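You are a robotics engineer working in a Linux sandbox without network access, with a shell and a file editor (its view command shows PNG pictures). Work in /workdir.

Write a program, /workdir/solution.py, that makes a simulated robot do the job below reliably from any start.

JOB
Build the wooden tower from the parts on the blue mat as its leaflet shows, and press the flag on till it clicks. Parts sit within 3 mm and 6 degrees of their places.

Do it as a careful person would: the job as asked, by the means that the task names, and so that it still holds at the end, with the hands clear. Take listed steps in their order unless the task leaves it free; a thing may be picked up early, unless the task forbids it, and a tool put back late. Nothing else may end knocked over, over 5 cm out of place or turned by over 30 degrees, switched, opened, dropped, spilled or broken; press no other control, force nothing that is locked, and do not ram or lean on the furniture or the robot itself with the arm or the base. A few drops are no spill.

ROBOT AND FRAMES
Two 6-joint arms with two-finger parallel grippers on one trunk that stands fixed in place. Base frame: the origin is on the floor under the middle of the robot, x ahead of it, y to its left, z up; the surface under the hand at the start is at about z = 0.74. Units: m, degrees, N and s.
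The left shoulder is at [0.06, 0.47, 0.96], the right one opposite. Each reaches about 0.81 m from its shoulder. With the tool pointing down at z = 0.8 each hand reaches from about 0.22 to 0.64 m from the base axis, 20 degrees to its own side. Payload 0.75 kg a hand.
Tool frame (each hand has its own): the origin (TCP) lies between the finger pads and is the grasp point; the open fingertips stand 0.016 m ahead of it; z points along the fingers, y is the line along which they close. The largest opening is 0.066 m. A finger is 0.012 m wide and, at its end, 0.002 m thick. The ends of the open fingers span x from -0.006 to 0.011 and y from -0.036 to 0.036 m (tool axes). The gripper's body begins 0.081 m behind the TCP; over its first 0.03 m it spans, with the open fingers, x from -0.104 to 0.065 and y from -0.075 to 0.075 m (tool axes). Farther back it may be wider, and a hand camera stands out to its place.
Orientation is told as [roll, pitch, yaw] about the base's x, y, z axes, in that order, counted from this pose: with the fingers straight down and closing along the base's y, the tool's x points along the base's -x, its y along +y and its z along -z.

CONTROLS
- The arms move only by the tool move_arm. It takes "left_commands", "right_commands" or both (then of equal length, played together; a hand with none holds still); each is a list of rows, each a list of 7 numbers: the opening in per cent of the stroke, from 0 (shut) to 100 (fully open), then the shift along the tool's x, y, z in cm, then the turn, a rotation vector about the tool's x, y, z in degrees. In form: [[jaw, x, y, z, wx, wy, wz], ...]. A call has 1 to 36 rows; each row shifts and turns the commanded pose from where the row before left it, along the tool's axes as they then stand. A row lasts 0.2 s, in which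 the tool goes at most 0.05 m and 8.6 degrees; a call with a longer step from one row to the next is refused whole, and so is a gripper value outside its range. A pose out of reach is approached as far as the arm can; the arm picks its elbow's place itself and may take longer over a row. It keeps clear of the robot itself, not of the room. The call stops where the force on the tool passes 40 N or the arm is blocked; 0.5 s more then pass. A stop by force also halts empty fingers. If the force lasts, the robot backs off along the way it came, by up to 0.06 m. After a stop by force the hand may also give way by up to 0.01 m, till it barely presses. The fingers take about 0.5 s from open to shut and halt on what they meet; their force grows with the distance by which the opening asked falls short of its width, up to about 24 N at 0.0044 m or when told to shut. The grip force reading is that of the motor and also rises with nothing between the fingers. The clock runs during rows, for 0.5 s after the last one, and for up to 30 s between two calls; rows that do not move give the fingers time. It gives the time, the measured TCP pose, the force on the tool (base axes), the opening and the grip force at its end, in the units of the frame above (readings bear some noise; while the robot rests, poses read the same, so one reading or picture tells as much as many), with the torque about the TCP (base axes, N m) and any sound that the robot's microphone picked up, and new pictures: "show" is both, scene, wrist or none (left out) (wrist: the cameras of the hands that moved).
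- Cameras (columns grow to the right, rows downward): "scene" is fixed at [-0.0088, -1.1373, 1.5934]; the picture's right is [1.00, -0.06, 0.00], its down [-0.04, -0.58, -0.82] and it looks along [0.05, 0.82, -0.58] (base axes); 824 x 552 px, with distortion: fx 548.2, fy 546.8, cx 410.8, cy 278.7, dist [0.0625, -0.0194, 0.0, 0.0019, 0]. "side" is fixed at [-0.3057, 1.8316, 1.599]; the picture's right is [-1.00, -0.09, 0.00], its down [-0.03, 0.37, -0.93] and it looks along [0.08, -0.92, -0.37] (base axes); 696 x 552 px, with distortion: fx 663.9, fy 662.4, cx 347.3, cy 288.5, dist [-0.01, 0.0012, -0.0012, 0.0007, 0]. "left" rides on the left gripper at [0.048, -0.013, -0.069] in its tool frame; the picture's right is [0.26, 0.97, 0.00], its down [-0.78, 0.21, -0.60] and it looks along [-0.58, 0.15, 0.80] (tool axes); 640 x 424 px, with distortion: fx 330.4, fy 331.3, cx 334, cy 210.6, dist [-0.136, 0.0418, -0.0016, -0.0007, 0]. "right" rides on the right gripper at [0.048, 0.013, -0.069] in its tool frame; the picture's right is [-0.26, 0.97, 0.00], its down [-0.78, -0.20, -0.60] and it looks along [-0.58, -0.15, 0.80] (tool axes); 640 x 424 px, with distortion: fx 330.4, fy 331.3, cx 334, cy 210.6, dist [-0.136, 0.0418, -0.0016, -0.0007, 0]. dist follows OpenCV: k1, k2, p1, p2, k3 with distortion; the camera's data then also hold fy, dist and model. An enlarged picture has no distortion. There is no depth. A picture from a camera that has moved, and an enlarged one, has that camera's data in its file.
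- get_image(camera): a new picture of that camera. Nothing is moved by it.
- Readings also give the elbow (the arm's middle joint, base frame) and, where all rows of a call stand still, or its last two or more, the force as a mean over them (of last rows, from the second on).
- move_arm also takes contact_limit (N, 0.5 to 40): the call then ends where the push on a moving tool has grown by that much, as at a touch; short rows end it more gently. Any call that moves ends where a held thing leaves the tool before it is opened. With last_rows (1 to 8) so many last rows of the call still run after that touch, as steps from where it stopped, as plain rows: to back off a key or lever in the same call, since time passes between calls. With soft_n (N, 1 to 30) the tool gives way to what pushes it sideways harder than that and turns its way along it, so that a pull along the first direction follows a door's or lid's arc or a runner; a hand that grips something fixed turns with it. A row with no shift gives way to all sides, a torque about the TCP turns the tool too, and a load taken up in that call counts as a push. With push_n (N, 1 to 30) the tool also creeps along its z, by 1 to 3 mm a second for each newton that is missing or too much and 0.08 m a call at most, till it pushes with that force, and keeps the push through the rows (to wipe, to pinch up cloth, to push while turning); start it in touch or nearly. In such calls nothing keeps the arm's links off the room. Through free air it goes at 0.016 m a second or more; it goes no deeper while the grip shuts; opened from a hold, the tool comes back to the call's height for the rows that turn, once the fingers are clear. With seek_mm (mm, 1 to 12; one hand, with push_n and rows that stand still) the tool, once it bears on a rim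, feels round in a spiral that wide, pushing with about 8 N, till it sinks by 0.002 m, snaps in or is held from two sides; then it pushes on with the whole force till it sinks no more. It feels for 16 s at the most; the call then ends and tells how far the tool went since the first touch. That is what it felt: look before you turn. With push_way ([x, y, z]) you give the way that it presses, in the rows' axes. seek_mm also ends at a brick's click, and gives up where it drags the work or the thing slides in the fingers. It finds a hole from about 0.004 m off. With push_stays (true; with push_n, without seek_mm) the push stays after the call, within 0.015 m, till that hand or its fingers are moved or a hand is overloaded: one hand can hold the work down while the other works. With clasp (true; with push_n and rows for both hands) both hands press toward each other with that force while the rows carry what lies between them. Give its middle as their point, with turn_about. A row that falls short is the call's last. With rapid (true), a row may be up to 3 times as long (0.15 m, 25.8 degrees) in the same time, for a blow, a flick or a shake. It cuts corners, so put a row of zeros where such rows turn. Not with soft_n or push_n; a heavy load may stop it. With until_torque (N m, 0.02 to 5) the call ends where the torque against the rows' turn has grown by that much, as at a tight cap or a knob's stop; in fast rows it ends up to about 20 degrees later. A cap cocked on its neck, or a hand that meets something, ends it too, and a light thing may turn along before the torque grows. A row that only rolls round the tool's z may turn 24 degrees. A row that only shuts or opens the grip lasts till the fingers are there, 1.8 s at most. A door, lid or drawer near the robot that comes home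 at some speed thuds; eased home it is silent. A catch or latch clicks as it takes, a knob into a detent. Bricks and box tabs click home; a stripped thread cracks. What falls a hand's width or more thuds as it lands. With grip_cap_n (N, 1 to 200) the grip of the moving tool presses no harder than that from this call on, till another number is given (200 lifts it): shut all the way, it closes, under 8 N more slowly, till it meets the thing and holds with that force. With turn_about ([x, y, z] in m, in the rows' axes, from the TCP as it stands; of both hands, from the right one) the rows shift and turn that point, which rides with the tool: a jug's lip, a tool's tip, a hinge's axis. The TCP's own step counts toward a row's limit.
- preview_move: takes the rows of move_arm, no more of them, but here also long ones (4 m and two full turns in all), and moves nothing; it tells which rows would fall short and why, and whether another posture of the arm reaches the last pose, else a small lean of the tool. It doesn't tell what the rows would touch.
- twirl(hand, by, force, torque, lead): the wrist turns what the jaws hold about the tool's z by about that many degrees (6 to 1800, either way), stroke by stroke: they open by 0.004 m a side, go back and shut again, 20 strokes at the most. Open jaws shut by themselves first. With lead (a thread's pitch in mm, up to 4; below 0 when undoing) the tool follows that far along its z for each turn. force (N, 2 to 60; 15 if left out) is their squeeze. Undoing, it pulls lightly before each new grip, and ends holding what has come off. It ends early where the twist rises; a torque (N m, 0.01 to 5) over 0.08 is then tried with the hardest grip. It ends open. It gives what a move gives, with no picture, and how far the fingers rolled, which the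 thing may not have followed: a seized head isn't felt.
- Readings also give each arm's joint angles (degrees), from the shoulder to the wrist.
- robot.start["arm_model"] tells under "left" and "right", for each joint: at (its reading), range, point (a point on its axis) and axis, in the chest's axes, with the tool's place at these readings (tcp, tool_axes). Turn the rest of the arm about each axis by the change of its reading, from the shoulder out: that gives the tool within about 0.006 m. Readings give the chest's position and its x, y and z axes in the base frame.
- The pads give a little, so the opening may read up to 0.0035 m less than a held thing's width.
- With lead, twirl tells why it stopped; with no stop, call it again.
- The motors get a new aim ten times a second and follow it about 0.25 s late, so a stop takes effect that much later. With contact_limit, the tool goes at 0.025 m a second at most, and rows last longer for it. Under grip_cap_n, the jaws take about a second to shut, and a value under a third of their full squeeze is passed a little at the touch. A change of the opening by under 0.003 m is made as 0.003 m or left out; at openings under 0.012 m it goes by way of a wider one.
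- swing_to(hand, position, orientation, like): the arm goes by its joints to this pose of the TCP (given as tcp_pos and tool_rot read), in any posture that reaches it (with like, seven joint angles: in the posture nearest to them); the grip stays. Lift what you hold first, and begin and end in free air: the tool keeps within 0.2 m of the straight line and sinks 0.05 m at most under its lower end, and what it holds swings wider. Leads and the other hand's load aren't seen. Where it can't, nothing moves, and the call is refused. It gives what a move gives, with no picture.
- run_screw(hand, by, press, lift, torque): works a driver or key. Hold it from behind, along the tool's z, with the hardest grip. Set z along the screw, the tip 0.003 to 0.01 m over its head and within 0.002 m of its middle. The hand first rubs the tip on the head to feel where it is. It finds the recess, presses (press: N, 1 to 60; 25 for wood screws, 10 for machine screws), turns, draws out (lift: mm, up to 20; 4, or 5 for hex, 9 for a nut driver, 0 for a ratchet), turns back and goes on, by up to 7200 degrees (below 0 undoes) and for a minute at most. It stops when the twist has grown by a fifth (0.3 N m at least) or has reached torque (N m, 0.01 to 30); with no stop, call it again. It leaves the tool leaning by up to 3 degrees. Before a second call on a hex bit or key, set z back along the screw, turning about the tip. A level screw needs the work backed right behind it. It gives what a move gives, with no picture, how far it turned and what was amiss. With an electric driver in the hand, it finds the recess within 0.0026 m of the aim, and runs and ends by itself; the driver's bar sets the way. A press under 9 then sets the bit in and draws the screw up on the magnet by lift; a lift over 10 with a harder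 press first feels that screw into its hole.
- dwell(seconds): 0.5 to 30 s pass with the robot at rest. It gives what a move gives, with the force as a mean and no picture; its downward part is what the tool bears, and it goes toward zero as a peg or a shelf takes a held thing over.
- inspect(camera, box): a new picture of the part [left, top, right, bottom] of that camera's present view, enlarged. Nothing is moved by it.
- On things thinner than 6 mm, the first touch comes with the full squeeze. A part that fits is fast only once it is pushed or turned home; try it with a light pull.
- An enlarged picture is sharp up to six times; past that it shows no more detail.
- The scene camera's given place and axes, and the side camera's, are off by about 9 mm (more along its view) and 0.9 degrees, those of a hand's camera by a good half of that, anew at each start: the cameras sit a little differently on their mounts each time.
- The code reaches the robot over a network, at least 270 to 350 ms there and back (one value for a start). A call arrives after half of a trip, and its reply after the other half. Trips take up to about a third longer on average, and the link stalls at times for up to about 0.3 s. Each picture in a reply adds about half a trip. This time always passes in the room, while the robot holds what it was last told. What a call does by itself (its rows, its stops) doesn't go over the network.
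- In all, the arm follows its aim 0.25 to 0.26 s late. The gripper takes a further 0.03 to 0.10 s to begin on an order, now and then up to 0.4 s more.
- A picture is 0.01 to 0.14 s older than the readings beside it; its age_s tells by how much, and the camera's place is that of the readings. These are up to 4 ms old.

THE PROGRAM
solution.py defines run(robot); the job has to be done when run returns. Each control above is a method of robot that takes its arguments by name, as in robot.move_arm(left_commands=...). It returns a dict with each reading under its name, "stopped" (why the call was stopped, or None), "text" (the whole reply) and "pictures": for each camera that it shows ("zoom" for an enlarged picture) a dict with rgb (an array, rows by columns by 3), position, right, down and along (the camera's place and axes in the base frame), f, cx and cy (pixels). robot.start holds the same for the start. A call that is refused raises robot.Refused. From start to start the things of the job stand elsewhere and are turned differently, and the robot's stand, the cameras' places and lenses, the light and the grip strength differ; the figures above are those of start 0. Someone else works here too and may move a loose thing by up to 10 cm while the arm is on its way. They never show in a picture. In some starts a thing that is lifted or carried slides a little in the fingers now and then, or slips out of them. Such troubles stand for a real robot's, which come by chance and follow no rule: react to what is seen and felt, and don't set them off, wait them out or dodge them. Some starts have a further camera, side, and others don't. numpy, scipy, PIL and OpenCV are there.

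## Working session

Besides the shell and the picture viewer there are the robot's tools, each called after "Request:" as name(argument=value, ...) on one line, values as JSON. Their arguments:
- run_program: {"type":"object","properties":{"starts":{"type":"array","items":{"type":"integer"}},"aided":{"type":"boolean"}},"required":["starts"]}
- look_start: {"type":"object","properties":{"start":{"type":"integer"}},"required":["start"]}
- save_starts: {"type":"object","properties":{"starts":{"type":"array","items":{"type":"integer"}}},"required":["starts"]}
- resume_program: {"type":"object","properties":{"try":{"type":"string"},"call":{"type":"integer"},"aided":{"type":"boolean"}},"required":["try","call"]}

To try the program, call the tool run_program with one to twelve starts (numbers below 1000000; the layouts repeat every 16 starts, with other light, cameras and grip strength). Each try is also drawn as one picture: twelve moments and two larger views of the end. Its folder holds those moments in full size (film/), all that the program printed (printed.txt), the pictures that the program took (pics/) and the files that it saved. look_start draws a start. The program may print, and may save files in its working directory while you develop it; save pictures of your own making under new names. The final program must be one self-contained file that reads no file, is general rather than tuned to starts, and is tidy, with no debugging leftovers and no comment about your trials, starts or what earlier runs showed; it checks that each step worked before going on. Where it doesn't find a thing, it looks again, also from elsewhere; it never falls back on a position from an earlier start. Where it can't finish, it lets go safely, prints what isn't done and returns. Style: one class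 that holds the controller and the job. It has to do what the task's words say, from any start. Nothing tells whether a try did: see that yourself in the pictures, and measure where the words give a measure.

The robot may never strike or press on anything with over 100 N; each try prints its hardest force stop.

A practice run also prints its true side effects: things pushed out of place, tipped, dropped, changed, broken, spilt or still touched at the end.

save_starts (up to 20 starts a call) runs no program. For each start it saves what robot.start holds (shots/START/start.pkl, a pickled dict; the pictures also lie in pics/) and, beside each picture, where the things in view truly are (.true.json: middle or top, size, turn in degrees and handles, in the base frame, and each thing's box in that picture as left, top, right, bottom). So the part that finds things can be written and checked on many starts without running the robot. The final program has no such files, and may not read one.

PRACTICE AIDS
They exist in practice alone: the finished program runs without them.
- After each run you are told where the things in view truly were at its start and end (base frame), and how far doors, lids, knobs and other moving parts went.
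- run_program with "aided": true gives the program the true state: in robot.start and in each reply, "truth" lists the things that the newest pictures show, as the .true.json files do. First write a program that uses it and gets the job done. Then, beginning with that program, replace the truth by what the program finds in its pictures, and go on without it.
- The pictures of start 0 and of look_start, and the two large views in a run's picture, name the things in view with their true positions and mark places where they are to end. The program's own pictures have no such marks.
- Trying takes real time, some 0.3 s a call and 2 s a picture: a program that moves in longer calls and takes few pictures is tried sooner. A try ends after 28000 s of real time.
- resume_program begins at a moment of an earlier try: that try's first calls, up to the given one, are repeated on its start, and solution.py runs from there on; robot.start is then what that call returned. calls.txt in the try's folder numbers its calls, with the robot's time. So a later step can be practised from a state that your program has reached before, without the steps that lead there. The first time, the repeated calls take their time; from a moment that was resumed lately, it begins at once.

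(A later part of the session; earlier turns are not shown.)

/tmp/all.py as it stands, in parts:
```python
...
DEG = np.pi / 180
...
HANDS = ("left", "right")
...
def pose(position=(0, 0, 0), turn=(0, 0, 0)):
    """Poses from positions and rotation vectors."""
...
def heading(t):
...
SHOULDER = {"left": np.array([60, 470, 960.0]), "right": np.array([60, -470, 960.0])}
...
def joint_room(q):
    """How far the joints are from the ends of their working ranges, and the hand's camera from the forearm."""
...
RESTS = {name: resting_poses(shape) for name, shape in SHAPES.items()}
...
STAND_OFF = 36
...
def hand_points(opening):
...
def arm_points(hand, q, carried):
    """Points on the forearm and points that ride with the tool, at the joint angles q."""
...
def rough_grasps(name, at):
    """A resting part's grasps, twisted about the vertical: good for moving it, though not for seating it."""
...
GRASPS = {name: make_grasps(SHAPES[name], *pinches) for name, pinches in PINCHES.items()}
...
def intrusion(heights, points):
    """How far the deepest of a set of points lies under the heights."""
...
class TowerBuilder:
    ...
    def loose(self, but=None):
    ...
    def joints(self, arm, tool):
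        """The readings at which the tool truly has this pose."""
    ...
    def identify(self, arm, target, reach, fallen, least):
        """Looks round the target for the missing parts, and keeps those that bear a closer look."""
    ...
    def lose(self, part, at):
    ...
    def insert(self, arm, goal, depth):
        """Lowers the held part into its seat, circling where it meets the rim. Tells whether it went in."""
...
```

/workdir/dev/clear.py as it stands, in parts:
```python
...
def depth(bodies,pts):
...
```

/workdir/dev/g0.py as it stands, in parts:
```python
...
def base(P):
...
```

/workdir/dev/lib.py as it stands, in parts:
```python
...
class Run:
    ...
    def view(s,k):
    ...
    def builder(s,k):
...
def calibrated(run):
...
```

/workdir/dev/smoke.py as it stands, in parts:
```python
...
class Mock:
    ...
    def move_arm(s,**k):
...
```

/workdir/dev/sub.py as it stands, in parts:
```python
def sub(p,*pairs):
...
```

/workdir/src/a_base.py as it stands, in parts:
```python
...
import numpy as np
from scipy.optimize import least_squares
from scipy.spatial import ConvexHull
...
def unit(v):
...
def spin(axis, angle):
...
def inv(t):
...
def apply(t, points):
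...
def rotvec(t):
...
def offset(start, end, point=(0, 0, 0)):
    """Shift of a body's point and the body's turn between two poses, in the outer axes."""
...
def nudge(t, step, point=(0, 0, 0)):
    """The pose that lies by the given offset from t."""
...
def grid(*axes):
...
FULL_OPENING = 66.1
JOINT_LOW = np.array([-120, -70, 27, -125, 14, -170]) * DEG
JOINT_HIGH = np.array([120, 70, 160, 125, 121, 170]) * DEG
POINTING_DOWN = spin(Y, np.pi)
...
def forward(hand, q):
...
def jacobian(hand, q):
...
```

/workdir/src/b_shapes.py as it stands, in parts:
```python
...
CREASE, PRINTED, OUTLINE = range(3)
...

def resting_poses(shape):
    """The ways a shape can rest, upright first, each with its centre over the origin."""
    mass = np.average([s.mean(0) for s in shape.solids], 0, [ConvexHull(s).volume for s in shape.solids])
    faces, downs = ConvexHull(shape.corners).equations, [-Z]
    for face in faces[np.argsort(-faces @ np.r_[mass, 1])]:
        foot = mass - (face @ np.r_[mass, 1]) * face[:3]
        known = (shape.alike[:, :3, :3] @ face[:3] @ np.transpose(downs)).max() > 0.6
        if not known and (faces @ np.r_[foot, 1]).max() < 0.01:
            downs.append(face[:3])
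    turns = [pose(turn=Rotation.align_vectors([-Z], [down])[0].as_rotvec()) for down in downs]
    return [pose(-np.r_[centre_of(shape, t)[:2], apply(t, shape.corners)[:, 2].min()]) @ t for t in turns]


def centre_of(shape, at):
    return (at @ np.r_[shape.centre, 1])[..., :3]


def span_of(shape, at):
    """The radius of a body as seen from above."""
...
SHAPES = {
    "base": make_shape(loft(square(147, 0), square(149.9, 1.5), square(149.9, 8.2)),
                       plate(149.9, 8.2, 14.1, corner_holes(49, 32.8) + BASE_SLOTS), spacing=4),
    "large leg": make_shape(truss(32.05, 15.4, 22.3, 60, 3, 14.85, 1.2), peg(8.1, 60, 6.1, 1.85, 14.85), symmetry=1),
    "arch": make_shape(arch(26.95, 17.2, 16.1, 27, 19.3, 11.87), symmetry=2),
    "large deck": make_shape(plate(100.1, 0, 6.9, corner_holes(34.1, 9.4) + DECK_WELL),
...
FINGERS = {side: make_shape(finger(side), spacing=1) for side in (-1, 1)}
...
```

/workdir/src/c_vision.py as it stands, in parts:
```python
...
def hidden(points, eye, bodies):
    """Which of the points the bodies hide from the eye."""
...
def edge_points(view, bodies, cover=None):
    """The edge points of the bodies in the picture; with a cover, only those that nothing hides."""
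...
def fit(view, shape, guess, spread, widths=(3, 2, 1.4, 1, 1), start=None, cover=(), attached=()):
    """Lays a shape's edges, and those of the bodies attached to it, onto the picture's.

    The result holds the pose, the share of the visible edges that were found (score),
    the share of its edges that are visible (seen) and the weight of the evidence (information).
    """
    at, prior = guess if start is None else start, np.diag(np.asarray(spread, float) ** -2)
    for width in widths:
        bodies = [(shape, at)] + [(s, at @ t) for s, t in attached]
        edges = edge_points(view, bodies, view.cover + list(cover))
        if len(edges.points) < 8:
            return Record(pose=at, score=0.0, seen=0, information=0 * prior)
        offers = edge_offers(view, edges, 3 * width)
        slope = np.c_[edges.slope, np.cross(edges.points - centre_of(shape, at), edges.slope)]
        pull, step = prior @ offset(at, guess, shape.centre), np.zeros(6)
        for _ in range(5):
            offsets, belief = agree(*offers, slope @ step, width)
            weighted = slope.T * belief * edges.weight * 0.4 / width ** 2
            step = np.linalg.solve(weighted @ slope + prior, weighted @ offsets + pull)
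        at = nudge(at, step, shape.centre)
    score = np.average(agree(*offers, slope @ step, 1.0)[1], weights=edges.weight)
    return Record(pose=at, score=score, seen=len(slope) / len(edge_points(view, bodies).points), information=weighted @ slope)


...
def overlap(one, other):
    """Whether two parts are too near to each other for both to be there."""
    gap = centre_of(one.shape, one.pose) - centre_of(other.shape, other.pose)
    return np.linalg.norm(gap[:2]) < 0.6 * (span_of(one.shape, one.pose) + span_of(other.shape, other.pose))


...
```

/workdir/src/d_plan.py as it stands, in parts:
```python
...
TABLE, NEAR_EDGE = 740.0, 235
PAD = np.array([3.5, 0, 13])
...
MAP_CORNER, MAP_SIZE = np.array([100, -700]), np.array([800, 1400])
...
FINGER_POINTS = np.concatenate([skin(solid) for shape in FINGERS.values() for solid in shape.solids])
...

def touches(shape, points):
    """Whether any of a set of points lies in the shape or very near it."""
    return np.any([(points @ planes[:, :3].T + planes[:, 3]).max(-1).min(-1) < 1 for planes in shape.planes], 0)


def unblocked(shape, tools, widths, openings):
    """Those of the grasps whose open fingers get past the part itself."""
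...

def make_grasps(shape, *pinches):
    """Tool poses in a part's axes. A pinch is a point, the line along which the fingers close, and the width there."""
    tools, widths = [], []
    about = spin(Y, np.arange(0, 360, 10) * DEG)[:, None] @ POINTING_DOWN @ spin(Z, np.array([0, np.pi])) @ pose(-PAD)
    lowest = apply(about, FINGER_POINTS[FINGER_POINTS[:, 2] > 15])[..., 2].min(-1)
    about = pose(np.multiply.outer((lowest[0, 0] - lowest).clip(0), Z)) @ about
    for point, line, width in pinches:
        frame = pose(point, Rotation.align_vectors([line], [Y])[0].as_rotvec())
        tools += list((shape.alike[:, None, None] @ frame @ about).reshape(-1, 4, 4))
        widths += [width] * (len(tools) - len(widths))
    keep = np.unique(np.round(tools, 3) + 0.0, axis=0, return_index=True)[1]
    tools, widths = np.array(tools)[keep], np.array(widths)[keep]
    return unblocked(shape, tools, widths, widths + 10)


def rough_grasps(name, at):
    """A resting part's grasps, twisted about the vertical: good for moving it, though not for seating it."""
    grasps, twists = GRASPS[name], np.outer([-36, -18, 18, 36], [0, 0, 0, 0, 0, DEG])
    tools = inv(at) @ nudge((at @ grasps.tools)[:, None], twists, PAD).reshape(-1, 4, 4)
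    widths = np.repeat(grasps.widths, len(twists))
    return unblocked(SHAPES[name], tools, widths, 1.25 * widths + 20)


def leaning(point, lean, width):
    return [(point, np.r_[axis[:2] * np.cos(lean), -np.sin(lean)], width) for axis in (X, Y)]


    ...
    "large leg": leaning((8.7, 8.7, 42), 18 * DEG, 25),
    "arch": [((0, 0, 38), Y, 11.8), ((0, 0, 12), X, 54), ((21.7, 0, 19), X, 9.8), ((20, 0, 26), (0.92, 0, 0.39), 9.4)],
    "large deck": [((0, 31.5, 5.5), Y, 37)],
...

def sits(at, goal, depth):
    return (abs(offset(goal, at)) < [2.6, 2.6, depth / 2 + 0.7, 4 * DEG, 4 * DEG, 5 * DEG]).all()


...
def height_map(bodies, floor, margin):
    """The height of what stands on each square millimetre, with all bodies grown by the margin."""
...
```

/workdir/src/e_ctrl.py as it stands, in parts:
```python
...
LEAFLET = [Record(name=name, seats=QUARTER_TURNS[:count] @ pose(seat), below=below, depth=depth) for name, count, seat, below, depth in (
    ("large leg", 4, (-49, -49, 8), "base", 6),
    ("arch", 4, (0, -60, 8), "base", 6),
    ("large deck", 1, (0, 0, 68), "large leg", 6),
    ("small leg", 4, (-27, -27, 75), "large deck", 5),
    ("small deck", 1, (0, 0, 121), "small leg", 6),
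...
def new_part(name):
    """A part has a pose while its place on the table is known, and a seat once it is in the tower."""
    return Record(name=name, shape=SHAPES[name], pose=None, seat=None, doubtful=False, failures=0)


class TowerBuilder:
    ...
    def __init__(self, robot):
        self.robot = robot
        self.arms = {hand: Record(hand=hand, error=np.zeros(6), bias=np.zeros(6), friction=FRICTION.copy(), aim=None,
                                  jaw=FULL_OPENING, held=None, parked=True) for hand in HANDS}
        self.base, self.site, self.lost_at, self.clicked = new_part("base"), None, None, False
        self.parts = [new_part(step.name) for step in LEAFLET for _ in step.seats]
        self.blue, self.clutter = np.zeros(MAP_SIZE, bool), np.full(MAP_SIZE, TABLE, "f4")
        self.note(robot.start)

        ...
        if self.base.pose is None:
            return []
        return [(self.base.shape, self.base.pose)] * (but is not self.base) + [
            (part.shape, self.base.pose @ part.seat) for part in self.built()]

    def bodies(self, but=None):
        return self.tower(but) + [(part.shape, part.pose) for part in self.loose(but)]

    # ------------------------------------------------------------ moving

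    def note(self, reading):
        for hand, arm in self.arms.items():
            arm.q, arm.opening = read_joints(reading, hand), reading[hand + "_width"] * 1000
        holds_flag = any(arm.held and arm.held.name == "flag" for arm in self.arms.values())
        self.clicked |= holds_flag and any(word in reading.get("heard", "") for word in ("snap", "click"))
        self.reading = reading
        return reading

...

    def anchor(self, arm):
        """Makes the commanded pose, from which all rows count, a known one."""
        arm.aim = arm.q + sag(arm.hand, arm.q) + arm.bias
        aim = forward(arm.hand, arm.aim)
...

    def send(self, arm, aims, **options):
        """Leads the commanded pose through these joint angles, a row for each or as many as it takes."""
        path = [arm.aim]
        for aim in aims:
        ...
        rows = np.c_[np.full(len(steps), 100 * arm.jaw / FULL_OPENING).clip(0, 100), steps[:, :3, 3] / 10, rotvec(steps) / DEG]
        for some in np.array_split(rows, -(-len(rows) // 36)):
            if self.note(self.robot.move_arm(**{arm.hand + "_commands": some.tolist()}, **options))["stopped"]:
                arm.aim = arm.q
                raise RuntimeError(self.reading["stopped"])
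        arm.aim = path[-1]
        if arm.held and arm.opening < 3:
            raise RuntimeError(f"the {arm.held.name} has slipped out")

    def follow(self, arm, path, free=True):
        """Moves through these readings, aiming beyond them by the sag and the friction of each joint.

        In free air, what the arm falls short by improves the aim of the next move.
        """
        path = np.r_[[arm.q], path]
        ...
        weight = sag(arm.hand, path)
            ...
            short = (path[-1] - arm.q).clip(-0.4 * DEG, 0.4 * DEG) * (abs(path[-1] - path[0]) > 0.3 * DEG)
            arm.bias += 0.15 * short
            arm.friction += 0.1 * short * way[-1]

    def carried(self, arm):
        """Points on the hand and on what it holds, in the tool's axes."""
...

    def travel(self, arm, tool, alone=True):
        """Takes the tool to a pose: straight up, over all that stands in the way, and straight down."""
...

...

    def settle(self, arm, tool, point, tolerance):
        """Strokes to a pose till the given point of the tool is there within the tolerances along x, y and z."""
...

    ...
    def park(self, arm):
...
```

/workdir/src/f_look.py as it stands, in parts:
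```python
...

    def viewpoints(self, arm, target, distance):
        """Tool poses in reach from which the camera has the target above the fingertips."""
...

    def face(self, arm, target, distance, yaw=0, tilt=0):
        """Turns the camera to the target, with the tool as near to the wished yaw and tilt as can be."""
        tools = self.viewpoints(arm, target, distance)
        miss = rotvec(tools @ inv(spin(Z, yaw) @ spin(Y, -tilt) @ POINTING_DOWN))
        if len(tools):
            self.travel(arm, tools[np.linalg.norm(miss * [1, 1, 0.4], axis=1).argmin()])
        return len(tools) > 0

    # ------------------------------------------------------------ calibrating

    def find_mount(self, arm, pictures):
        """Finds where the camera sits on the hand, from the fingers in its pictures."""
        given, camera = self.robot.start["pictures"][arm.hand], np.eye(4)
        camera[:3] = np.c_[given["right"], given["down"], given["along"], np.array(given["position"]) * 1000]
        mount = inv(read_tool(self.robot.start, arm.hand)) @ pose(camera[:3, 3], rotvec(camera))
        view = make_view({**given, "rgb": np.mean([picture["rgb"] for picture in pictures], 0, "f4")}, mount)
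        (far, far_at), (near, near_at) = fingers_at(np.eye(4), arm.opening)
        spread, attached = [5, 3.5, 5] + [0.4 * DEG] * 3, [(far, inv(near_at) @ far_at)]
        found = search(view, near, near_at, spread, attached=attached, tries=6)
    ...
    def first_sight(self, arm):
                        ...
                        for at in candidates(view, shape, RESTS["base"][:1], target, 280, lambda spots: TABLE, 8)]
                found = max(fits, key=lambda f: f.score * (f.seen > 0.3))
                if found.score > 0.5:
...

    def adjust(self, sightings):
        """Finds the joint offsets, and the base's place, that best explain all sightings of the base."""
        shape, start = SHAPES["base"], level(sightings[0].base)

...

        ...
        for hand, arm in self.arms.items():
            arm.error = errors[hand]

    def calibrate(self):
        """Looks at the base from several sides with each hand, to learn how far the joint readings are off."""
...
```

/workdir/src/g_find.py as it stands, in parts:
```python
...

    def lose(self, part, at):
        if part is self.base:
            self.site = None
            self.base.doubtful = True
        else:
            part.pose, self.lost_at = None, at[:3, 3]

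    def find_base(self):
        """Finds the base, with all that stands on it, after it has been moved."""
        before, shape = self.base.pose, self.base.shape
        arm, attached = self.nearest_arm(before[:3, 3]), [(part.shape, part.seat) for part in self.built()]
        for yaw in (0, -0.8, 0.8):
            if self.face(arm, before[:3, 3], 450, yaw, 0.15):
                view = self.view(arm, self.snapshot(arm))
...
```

```bash
cd /workdir; cat > /tmp/reach.py <<'E'
exec(open('/workdir/dev/lib.py').read())
R=Run('21.20'); b=R.builder(10); 
for a in b.arms.values(): print(a.error/DEG)
for p in b.loose():
    r=min(np.hypot(*(p.pose[:2,3]-SHOULDER[h][:2])) for h in HANDS)
    if r>660: print(p.name,p.pose[:3,3],heading(p.pose)/DEG,r)
part=[p for p in b.loose() if p.name=='arch'][0]
room=b.room(part); arm=b.arms['left']
for G in (GRASPS['arch'],rough_grasps('arch',part.pose)):
    tools=part.pose@G.tools; tilt=np.arccos(-tools[:,2,2].clip(-1,1))
    q=b.joints(arm,np.array([tools,tools@pose(-STAND_OFF*Z),pose(40*Z)@tools])); sl=joint_room(q)
    pts=arm_points('left',q[0]+arm.error,hand_points(G.openings)); d=intrusion(room.hard,pts)
    for k in np.argsort(-sl.min(0)+(tilt>75*DEG))[:7]: print('tilt %.0f'%(tilt[k]/DEG),sl[:,k]/DEG,q[0,k]/DEG,'w',G.widths[k],'d %.1f'%d[k])
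    print()
for n in RESTS: print(n,[(t[2,:3].round(2).tolist()) for t in RESTS[n]],len(GRASPS[n].tools))
E
python3 /tmp/reach.py
```

```text
[-1.07 -0.04 -0.23 -0.01 -2.53  2.01]
[-1.51 -0.48  0.66  1.58  1.02  4.92]
arch [763.12 256.24 738.68] 47.41464349519023 734.8981970553236
small leg [672.67 -77.25 739.27] -170.66960008288095 727.7452555774879
tilt 60 [-2.87  6.4   2.79] [ -7.94  72.87  42.69 -73.34  32.5   87.35] w 54.0 d 4.0
tilt 60 [-2.89  6.18  2.85] [ -7.75  72.89  43.95 -75.47  32.32 -90.1 ] w 54.0 d 40.1
tilt 70 [-4.22  3.91  1.93] [  -7.02   74.22   47.04 -101.29   35.38  114.64] w 54.0 d 21.0
tilt 50 [-4.66  6.18  0.79] [  -8.87   74.66   33.88  -45.35   37.98 -120.07] w 54.0 d 13.6
tilt 74 [-4.71  2.46  1.56] [  -6.29   74.71   47.82 -103.44   44.05  -84.49] w 9.4 d 62.7
tilt 70 [-4.79  3.28  1.48] [  -6.89   74.79   47.28 -102.39   35.66  -63.96] w 54.0 d 65.1
tilt 50 [-5.74  5.84 -0.26] [ -9.11  75.74  30.58 -43.08  39.42  57.03] w 54.0 d -6.8

tilt 50 [1.53 3.29 6.59] [-18.82  68.47  46.82  33.6   21.21 137.22] w 54.0 d 13.6
tilt 50 [1.42 1.88 6.38] [-13.72  68.58  45.44 -24.56  20.7   27.86] w 54.0 d -6.8
tilt 50 [0.93 4.28 5.91] [-18.72  69.07  44.43  30.72  22.67 -39.68] w 54.0 d -6.8
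tilt 50 [2.   0.75 7.04] [ -13.64   68.     47.8   -27.2    19.14 -149.34] w 54.0 d 13.6
tilt 60 [0.65 3.42 0.51] [-19.31  67.62  55.34  99.3   14.65  71.56] w 54.0 d 40.1
tilt 60 [0.44 2.77 0.57] [ -19.23   67.52   54.18   93.51   14.44 -102.47] w 54.0 d 4.0
tilt 60 [-0.6   8.29  4.62] [-24.64  70.6   43.34  71.07  36.1   89.66] w 11.8 d 14.2

base [[0.0, 0.0, 1.0], [-0.0, 0.0, -1.0], [-1.0, 0.0, 0.0]] 132
large leg [[0.0, 0.0, 1.0], [0.0, 0.91, -0.4], [0.91, 0.0, -0.4], [0.0, -0.99, 0.17], [-0.99, 0.0, 0.17]] 110
arch [[0.0, 0.0, 1.0], [0.0, -1.0, 0.0], [-0.16, 0.0, -0.99]] 272
large deck [[0.0, 0.0, 1.0], [-0.0, 0.0, -1.0], [-1.0, 0.0, 0.0]] 80
small leg [[0.0, 0.0, 1.0], [0.0, 0.94, -0.34], [0.94, 0.0, -0.34], [-0.99, 0.0, 0.13], [0.0, -0.99, 0.13]] 141
small deck [[0.0, 0.0, 1.0], [-0.0, 0.0, -1.0], [-1.0, 0.0, 0.0]] 144
wide shaft [[0.0, 0.0, 1.0], [-0.99, 0.0, -0.13], [-0.0, 0.0, -1.0]] 144
middle shaft [[0.0, 0.0, 1.0], [0.0, 0.99, -0.1], [-0.0, 0.0, -1.0]] 144
narrow shaft [[0.0, 0.0, 1.0], [0.0, 1.0, -0.07], [-0.0, 0.0, -1.0]] 144
cabin [[0.0, 0.0, 1.0], [0.56, 0.0, -0.83], [0.0, -1.0, 0.0]] 144
dome [[0.0, 0.0, 1.0], [0.61, -0.79, 0.0], [0.8, -0.1, -0.6], [-0.0, 0.0, -1.0]] 432
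flag [[0.0, 0.0, 1.0], [-0.34, -0.94, -0.0], [-0.34, 0.94, 0.0], [0.61, -0.79, 0.0], [0.61, 0.79, 0.0], [-0.88, -0.12, 0.47], [-0.03, -0.03, -1.0]] 570
```

```bash
cd /workdir; cp -r src keep/src_v1
cat dev/sub.py; cat > /tmp/e1.py <<'E'
import sys; sys.path.insert(0,'/workdir/dev')
from sub import sub
sub('/workdir/src/a_base.py',("from scipy.optimize import least_squares","from scipy.optimize import least_squares, lsq_linear"))
s=open('/workdir/src/b_shapes.py').read()
a=s.index("def resting_poses"); b=s.index("def centre_of")
s=s[:a]+'''def grounded(shape, at):
    """A pose that is turned like the given one, with the centre over the origin and the lowest corner level with it."""
    return pose(-np.r_[centre_of(shape, at)[:2], apply(at, shape.corners)[:, 2].min()]) @ at


def resting_poses(shape):
    """The ways a shape can rest firmly, upright first."""
    mass = np.average([s.mean(0) for s in shape.solids], 0, [ConvexHull(s).volume for s in shape.solids])
    faces, downs = ConvexHull(shape.corners).equations, [-Z]
    for face in faces[np.argsort(-faces @ np.r_[mass, 1])]:
        feet = mass - (face @ np.r_[mass, 1]) * (face[:3] + 0.05 * np.cross(face[:3], [X, Y, Z, -X, -Y, -Z]))
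        known = (shape.alike[:, :3, :3] @ face[:3] @ np.transpose(downs)).max() > 0.6
        if not known and (feet @ faces[:, :3].T + faces[:, 3]).max() < 0.01:
            downs.append(face[:3])
    return [grounded(shape, pose(turn=Rotation.align_vectors([-Z], [down])[0].as_rotvec())) for down in downs]


def tipped(shape, rests, degrees, ways):
    """Resting poses that are tipped by each of the angles, in so many ways all round."""
    axes = spin(Z, np.arange(ways) * 2 * np.pi / ways)[:, :3, 0]
    return [grounded(shape, spin(axis, angle * DEG) @ rest) for rest in rests for angle in degrees for axis in axes]


def within(shape, points, margin):
    """Which of the points, given in the shape's axes, lie in it or within the margin of it."""
    return np.any([(points @ planes[:, :3].T + planes[:, 3]).max(-1) < margin for planes in shape.planes], 0)


'''+s[b:]
open('/workdir/src/b_shapes.py','w').write(s)
sub('/workdir/src/c_vision.py',
("""    return Record(pose=at, score=score, seen=len(slope) / len(edge_points(view, bodies).points), information=weighted @ slope)
""","""    showing = ~hidden(edge_points(view, bodies).points, view.eye, bodies)
    return Record(pose=at, score=score, seen=len(slope) / showing.sum(), information=weighted @ slope)
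"""),
("    the share of its edges that are visible (seen) and","    the share of its near side that is visible (seen) and"),
('''    """Whether two parts are too near to each other for both to be there."""
    gap = centre_of(one.shape, one.pose) - centre_of(other.shape, other.pose)
    return np.linalg.norm(gap[:2]) < 0.6 * (span_of(one.shape, one.pose) + span_of(other.shape, other.pose))
''','''    """Whether two parts share too much room for both to be there."""
    return any(within(a.shape, apply(inv(a.pose) @ b.pose, b.shape.points), 0.8).mean() > 0.15
               for a, b in ((one, other), (other, one)))
'''))
s=open('/workdir/src/d_plan.py').read()
a=s.index("def touches"); b=s.index("def make_grasps")
s=s[:a]+'''def unblocked(shape, tools, square_on, widths, openings):
    """Those of the grasps whose open fingers get past the part itself."""
    openings, blocked = np.minimum(openings, FULL_OPENING), False
    fingers, corners = hand_points(openings)[:, :len(FINGER_POINTS)], shape.points[shape.kind != PRINTED][::3]
    for back in (0, 8, 18):
        blocked |= within(shape, apply(tools, fingers - back * Z), 1).any(1)
        for side, digit in FINGERS.items():
            at = tools @ pose(np.outer(side * openings / 2, Y) - back * Z)
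            blocked |= within(digit, apply(inv(at), corners), 1).any(1)
    free = ~blocked
    return Record(tools=tools[free], square_on=square_on[free], widths=widths[free], openings=openings[free])


'''+s[b:]
a=s.index("def rough_grasps"); b=s.index("def leaning")
s=s[:a]+'''def twisted_grasps(name, at, degrees):
    """A resting part's grasps, twisted about the vertical. The part turns square to the fingers as they shut."""
    grasps, twists = GRASPS[name], np.outer([-degrees, degrees], np.r_[0, 0, 0, DEG * Z])
    tools = inv(at) @ nudge((at @ grasps.tools)[:, None], twists, PAD).reshape(-1, 4, 4)
    square_on, widths = (np.repeat(values, 2, axis=0) for values in (grasps.tools, grasps.widths))
    return unblocked(SHAPES[name], tools, square_on, widths, widths + 12 + (widths + 20) * degrees * DEG / 2)


'''+s[b:]
s=s.replace("unblocked(shape, tools, widths, widths + 10)","unblocked(shape, tools, tools, widths, widths + 10)")
s=s.replace("((0, 0, 12), X, 54)","((0, 0, 19), X, 54)")
s=s.replace('''def sits(at, goal, depth):
    return (abs(offset(goal, at)) < [2.6, 2.6, depth / 2 + 0.7, 4 * DEG, 4 * DEG, 5 * DEG]).all()
''','''def sits(miss, depth):
    """Whether a part that is off its place by this offset is in a seat of that depth."""
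    return (abs(miss) < [2.6, 2.6, depth / 2 + 0.7, 4 * DEG, 4 * DEG, 5 * DEG]).all()
''')
open('/workdir/src/d_plan.py','w').write(s)

s=open('/workdir/src/e_ctrl.py').read()
s=s.replace('''    return Record(name=name, shape=SHAPES[name], pose=None, seat=None, doubtful=False, failures=0)''','''    return Record(name=name, shape=SHAPES[name], pose=None, seat=None, failures=0)''')
s=s.replace('''        self.base, self.site, self.lost_at, self.clicked = new_part("base"), None, None, False
        self.parts = [new_part(step.name) for step in LEAFLET for _ in step.seats]
        self.blue, self.clutter = np.zeros(MAP_SIZE, bool), np.full(MAP_SIZE, TABLE, "f4")
''','''        self.base, self.parts = new_part("base"), [new_part(step.name) for step in LEAFLET for _ in step.seats]
        self.blue, self.clutter = np.zeros(MAP_SIZE, bool), np.full(MAP_SIZE, TABLE, "f4")
        self.mat = self.site = self.lost_at = None
        self.base_lost = self.search_due = self.audit_due = self.clicked = False
''')
s=s.replace('''    # ------------------------------------------------------------ moving
''','''    def lose(self, part, at):
        """Notes that a part, or the base, is no longer at this pose and has to be looked for."""
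        if part is self.base:
            self.base_lost, self.site = True, None
        else:
            part.pose, self.lost_at, self.search_due = None, np.r_[at[:2, 3], TABLE], True

    def airspace(self):
        """The heights that a travelling hand keeps above."""
        return np.maximum(height_map(self.bodies(), TABLE, 18), self.clutter)

    # ------------------------------------------------------------ moving
''')
a=s.index("        for some in np.array_split(rows"); b=s.index("    def follow(")
s=s[:a]+'''        for some in np.array_split(rows, -(-len(rows) // 36)):
            stopped = self.note(self.robot.move_arm(**{arm.hand + "_commands": some.tolist()}))["stopped"]
            if stopped:
                break
        arm.aim = arm.q if stopped else path[-1]
        if arm.held and arm.opening < 3:
            part, arm.held = arm.held, None
            self.lose(part, self.tool(arm))
            raise RuntimeError(f"the {part.name} has slipped out")
        if stopped:
            raise RuntimeError(stopped)

'''+s[b:]
s=s.replace("def send(self, arm, aims, **options):","def send(self, arm, aims):")
s=s.replace('''            arm.bias += 0.15 * short
            arm.friction += 0.1 * short * way[-1]
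''','''            arm.bias = np.clip(arm.bias + 0.15 * short, -DEG, DEG)
            arm.friction = np.clip(arm.friction + 0.1 * short * way[-1], -0.2 * DEG, 0.9 * DEG)
''')
a=s.index("    def travel("); b=s.index("    def settle(")
s=s[:a]+'''    def ascent(self, arm, q):
        """Readings that take the tool straight up from q, 20 mm a step. It tilts where it must to stay in reach."""
        path, start, weight = [q], forward(arm.hand, q + arm.error), np.array([1, 1, 1, 25, 25, 25])
        low, high = np.minimum(JOINT_LOW, q), np.maximum(JOINT_HIGH, q)
        for height in np.repeat(np.arange(20, 440, 20), 2):
            miss = offset(forward(arm.hand, q + arm.error), pose(height * Z) @ start)
            slope = np.r_[jacobian(arm.hand, q + arm.error) * weight[:, None], 3 * np.eye(6)]
            q = q + lsq_linear(slope, np.r_[miss * weight, np.zeros(6)], (low - q, high - q), "bvls").x
            path.append(q)
        return np.array(path[::2])

    def travel(self, arm, tool, alone=True):
        """Takes the tool to a pose: straight up, over all that stands in the way, and straight down."""
        def deepest(heights, path):
            path = np.r_[path, (path[1:] + path[:-1]) / 2]
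            return intrusion(heights, arm_points(arm.hand, path + arm.error, self.carried(arm))).max()

        for other in self.arms.values():
            if alone and other is not arm and not other.parked:
                self.park(other)
        ascents = [self.ascent(arm, q) for q in (arm.q, self.reachable(arm, tool))]
        levels, heights, routes = np.array([self.tool(arm)[2, 3], tool[2, 3]]), self.airspace(), []
        for top in levels.min() + np.arange(0, 420, 20):
            up, down = (ascent[:1 + max(0, round((top - level) / 20))] for ascent, level in zip(ascents, levels))
            length = np.linalg.norm(offset(*forward(arm.hand, np.array([up[-1], down[-1]])))[:3])
            share = np.linspace(0, 1, 3 + int(max(length / 30, abs(down[-1] - up[-1]).max() / (6 * DEG))))
            across = up[-1] + np.outer(share - 0.1 * np.sin(2 * np.pi * share), down[-1] - up[-1])
            routes.append((deepest(heights, across), up, across, down[::-1]))
            if routes[-1][0] < 0:
                break
        _, up, across, down = min(routes, key=lambda route: route[0])
        if deepest(height_map(self.bodies(), 0, -2), np.r_[across[1:], down]) > 0:
            raise RuntimeError("the way is blocked")
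        arm.parked = False
        self.follow(arm, np.r_[up[1:], across[int(len(up) == 1):], down[int(len(down) == 1):]])

    def stroke(self, arm, tool, pace=10.0, free=True):
        """Moves the tool along a straight line, by pace in each row."""
        start = self.tool(arm)
        step = offset(start, tool)
        count = int(np.ceil(max(np.linalg.norm(step[:3]) / pace, np.linalg.norm(step[3:]) / (5 * DEG), 1)))
        self.follow(arm, self.reachable(arm, nudge(start, np.outer(np.arange(1, count + 1) / count, step))), free)

'''+s[b:]
s=s.replace('''    def anchor(self, arm):''','''    def reachable(self, arm, tools):
        """Like joints, for poses that the tool is about to take."""
        q = self.joints(arm, tools)
        if joint_room(q).min() < -8 * DEG:
            raise RuntimeError(f"the {arm.hand} hand cannot reach that far")
        return q

    def anchor(self, arm):''')
open('/workdir/src/e_ctrl.py','w').write(s)

s=open('/workdir/src/f_look.py').read()
a=s.index("    def viewpoints("); b=s.index("    # ------------------------------------------------------------ calibrating")
s=s[:a]+'''    def face(self, arm, target, distance, yaw=0, tilt=0):
        """Turns the camera to the target, with the tool as near to the wished yaw and tilt as can be.

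        Tells whether there was a free place in reach for that.
        """
        yaws, tilts, sides = grid(np.arange(-90, 91, 15), np.arange(-20, 46, 5), np.arange(-30, 31, 10)).T * DEG
        ahead = apply(arm.mount, distance * unit(np.array([[0, -0.3, 1]])))[0]
        tools = pose(target) @ spin(Z, yaws) @ spin(Y, -tilts) @ spin(X, sides) @ POINTING_DOWN @ pose(-ahead)
        miss = rotvec(tools @ inv(spin(Z, yaw) @ spin(Y, -tilt) @ POINTING_DOWN))
        tools = tools[np.linalg.norm(miss * [1, 1, 0.4], axis=1).argsort()]
        arm.jaw, heights, joints = FULL_OPENING, self.airspace(), self.joints(arm, tools)
        for tool, q, slack in zip(tools, joints, joint_room(joints)):
            if slack > 4 * DEG and intrusion(heights, arm_points(arm.hand, q + arm.error, self.carried(arm))) < 0:
                self.travel(arm, tool)
                return True
        return False

'''+s[b:]
s=s.replace("f.score * (f.seen > 0.3)","f.score * (f.seen > 0.4)")
s=s.replace('''        """Finds the joint offsets, and the base's place, that best explain all sightings of the base."""''','''        """Finds the joint offsets, and the base's place, that best explain all sightings. Returns the misfit."""''')
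s=s.replace('''            arm.error = errors[hand]
''','''            arm.error = errors[hand]
        return result.cost / len(sightings)
''')
open('/workdir/src/f_look.py','w').write(s)
E
python3 /tmp/e1.py; cat > /tmp/cal.py <<'E'
import sys,glob
src=''.join(open(f).read() for f in sorted(glob.glob('/workdir/keep/src_v1/[a-z]_*.py')))
exec(open('/workdir/dev/lib.py').read()); exec(src)
_ls=least_squares; last=[]
def least_squares(*a,**k): r=_ls(*a,**k); last[:]=[r]; return r
for s in (17,19,20,21,22,24,27,29,30,31):
    b,L=calibrated('21.%d'%s); r=last[0]; n=(len(r.fun)-16)//6; print(s,n,'%.2f'%(r.cost/n),np.linalg.norm(r.fun[:-16].reshape(-1,6),axis=1).max().round(1),end=' | ',flush=True)
E
python3 /tmp/cal.py
```

```text
def sub(p,*pairs):
    p='/workdir/src/'+p if '/' not in p else p
    s=open(p).read()
    for a,b in pairs:
        assert a in s,(p,a); s=s.replace(a,b)
    open(p,'w').write(s)
17 12 0.78 1.9 | 19 12 1.28 3.2 | 20 12 1.61 2.4 | 21 12 1.09 2.5 | 22 12 1.91 3.4 | 24 12 1.35 2.7 | 27 12 0.89 2.1 | 29 12 0.61 1.7 | 30 12 1.24 2.3 | 31 12 1.04 2.4 | 
```

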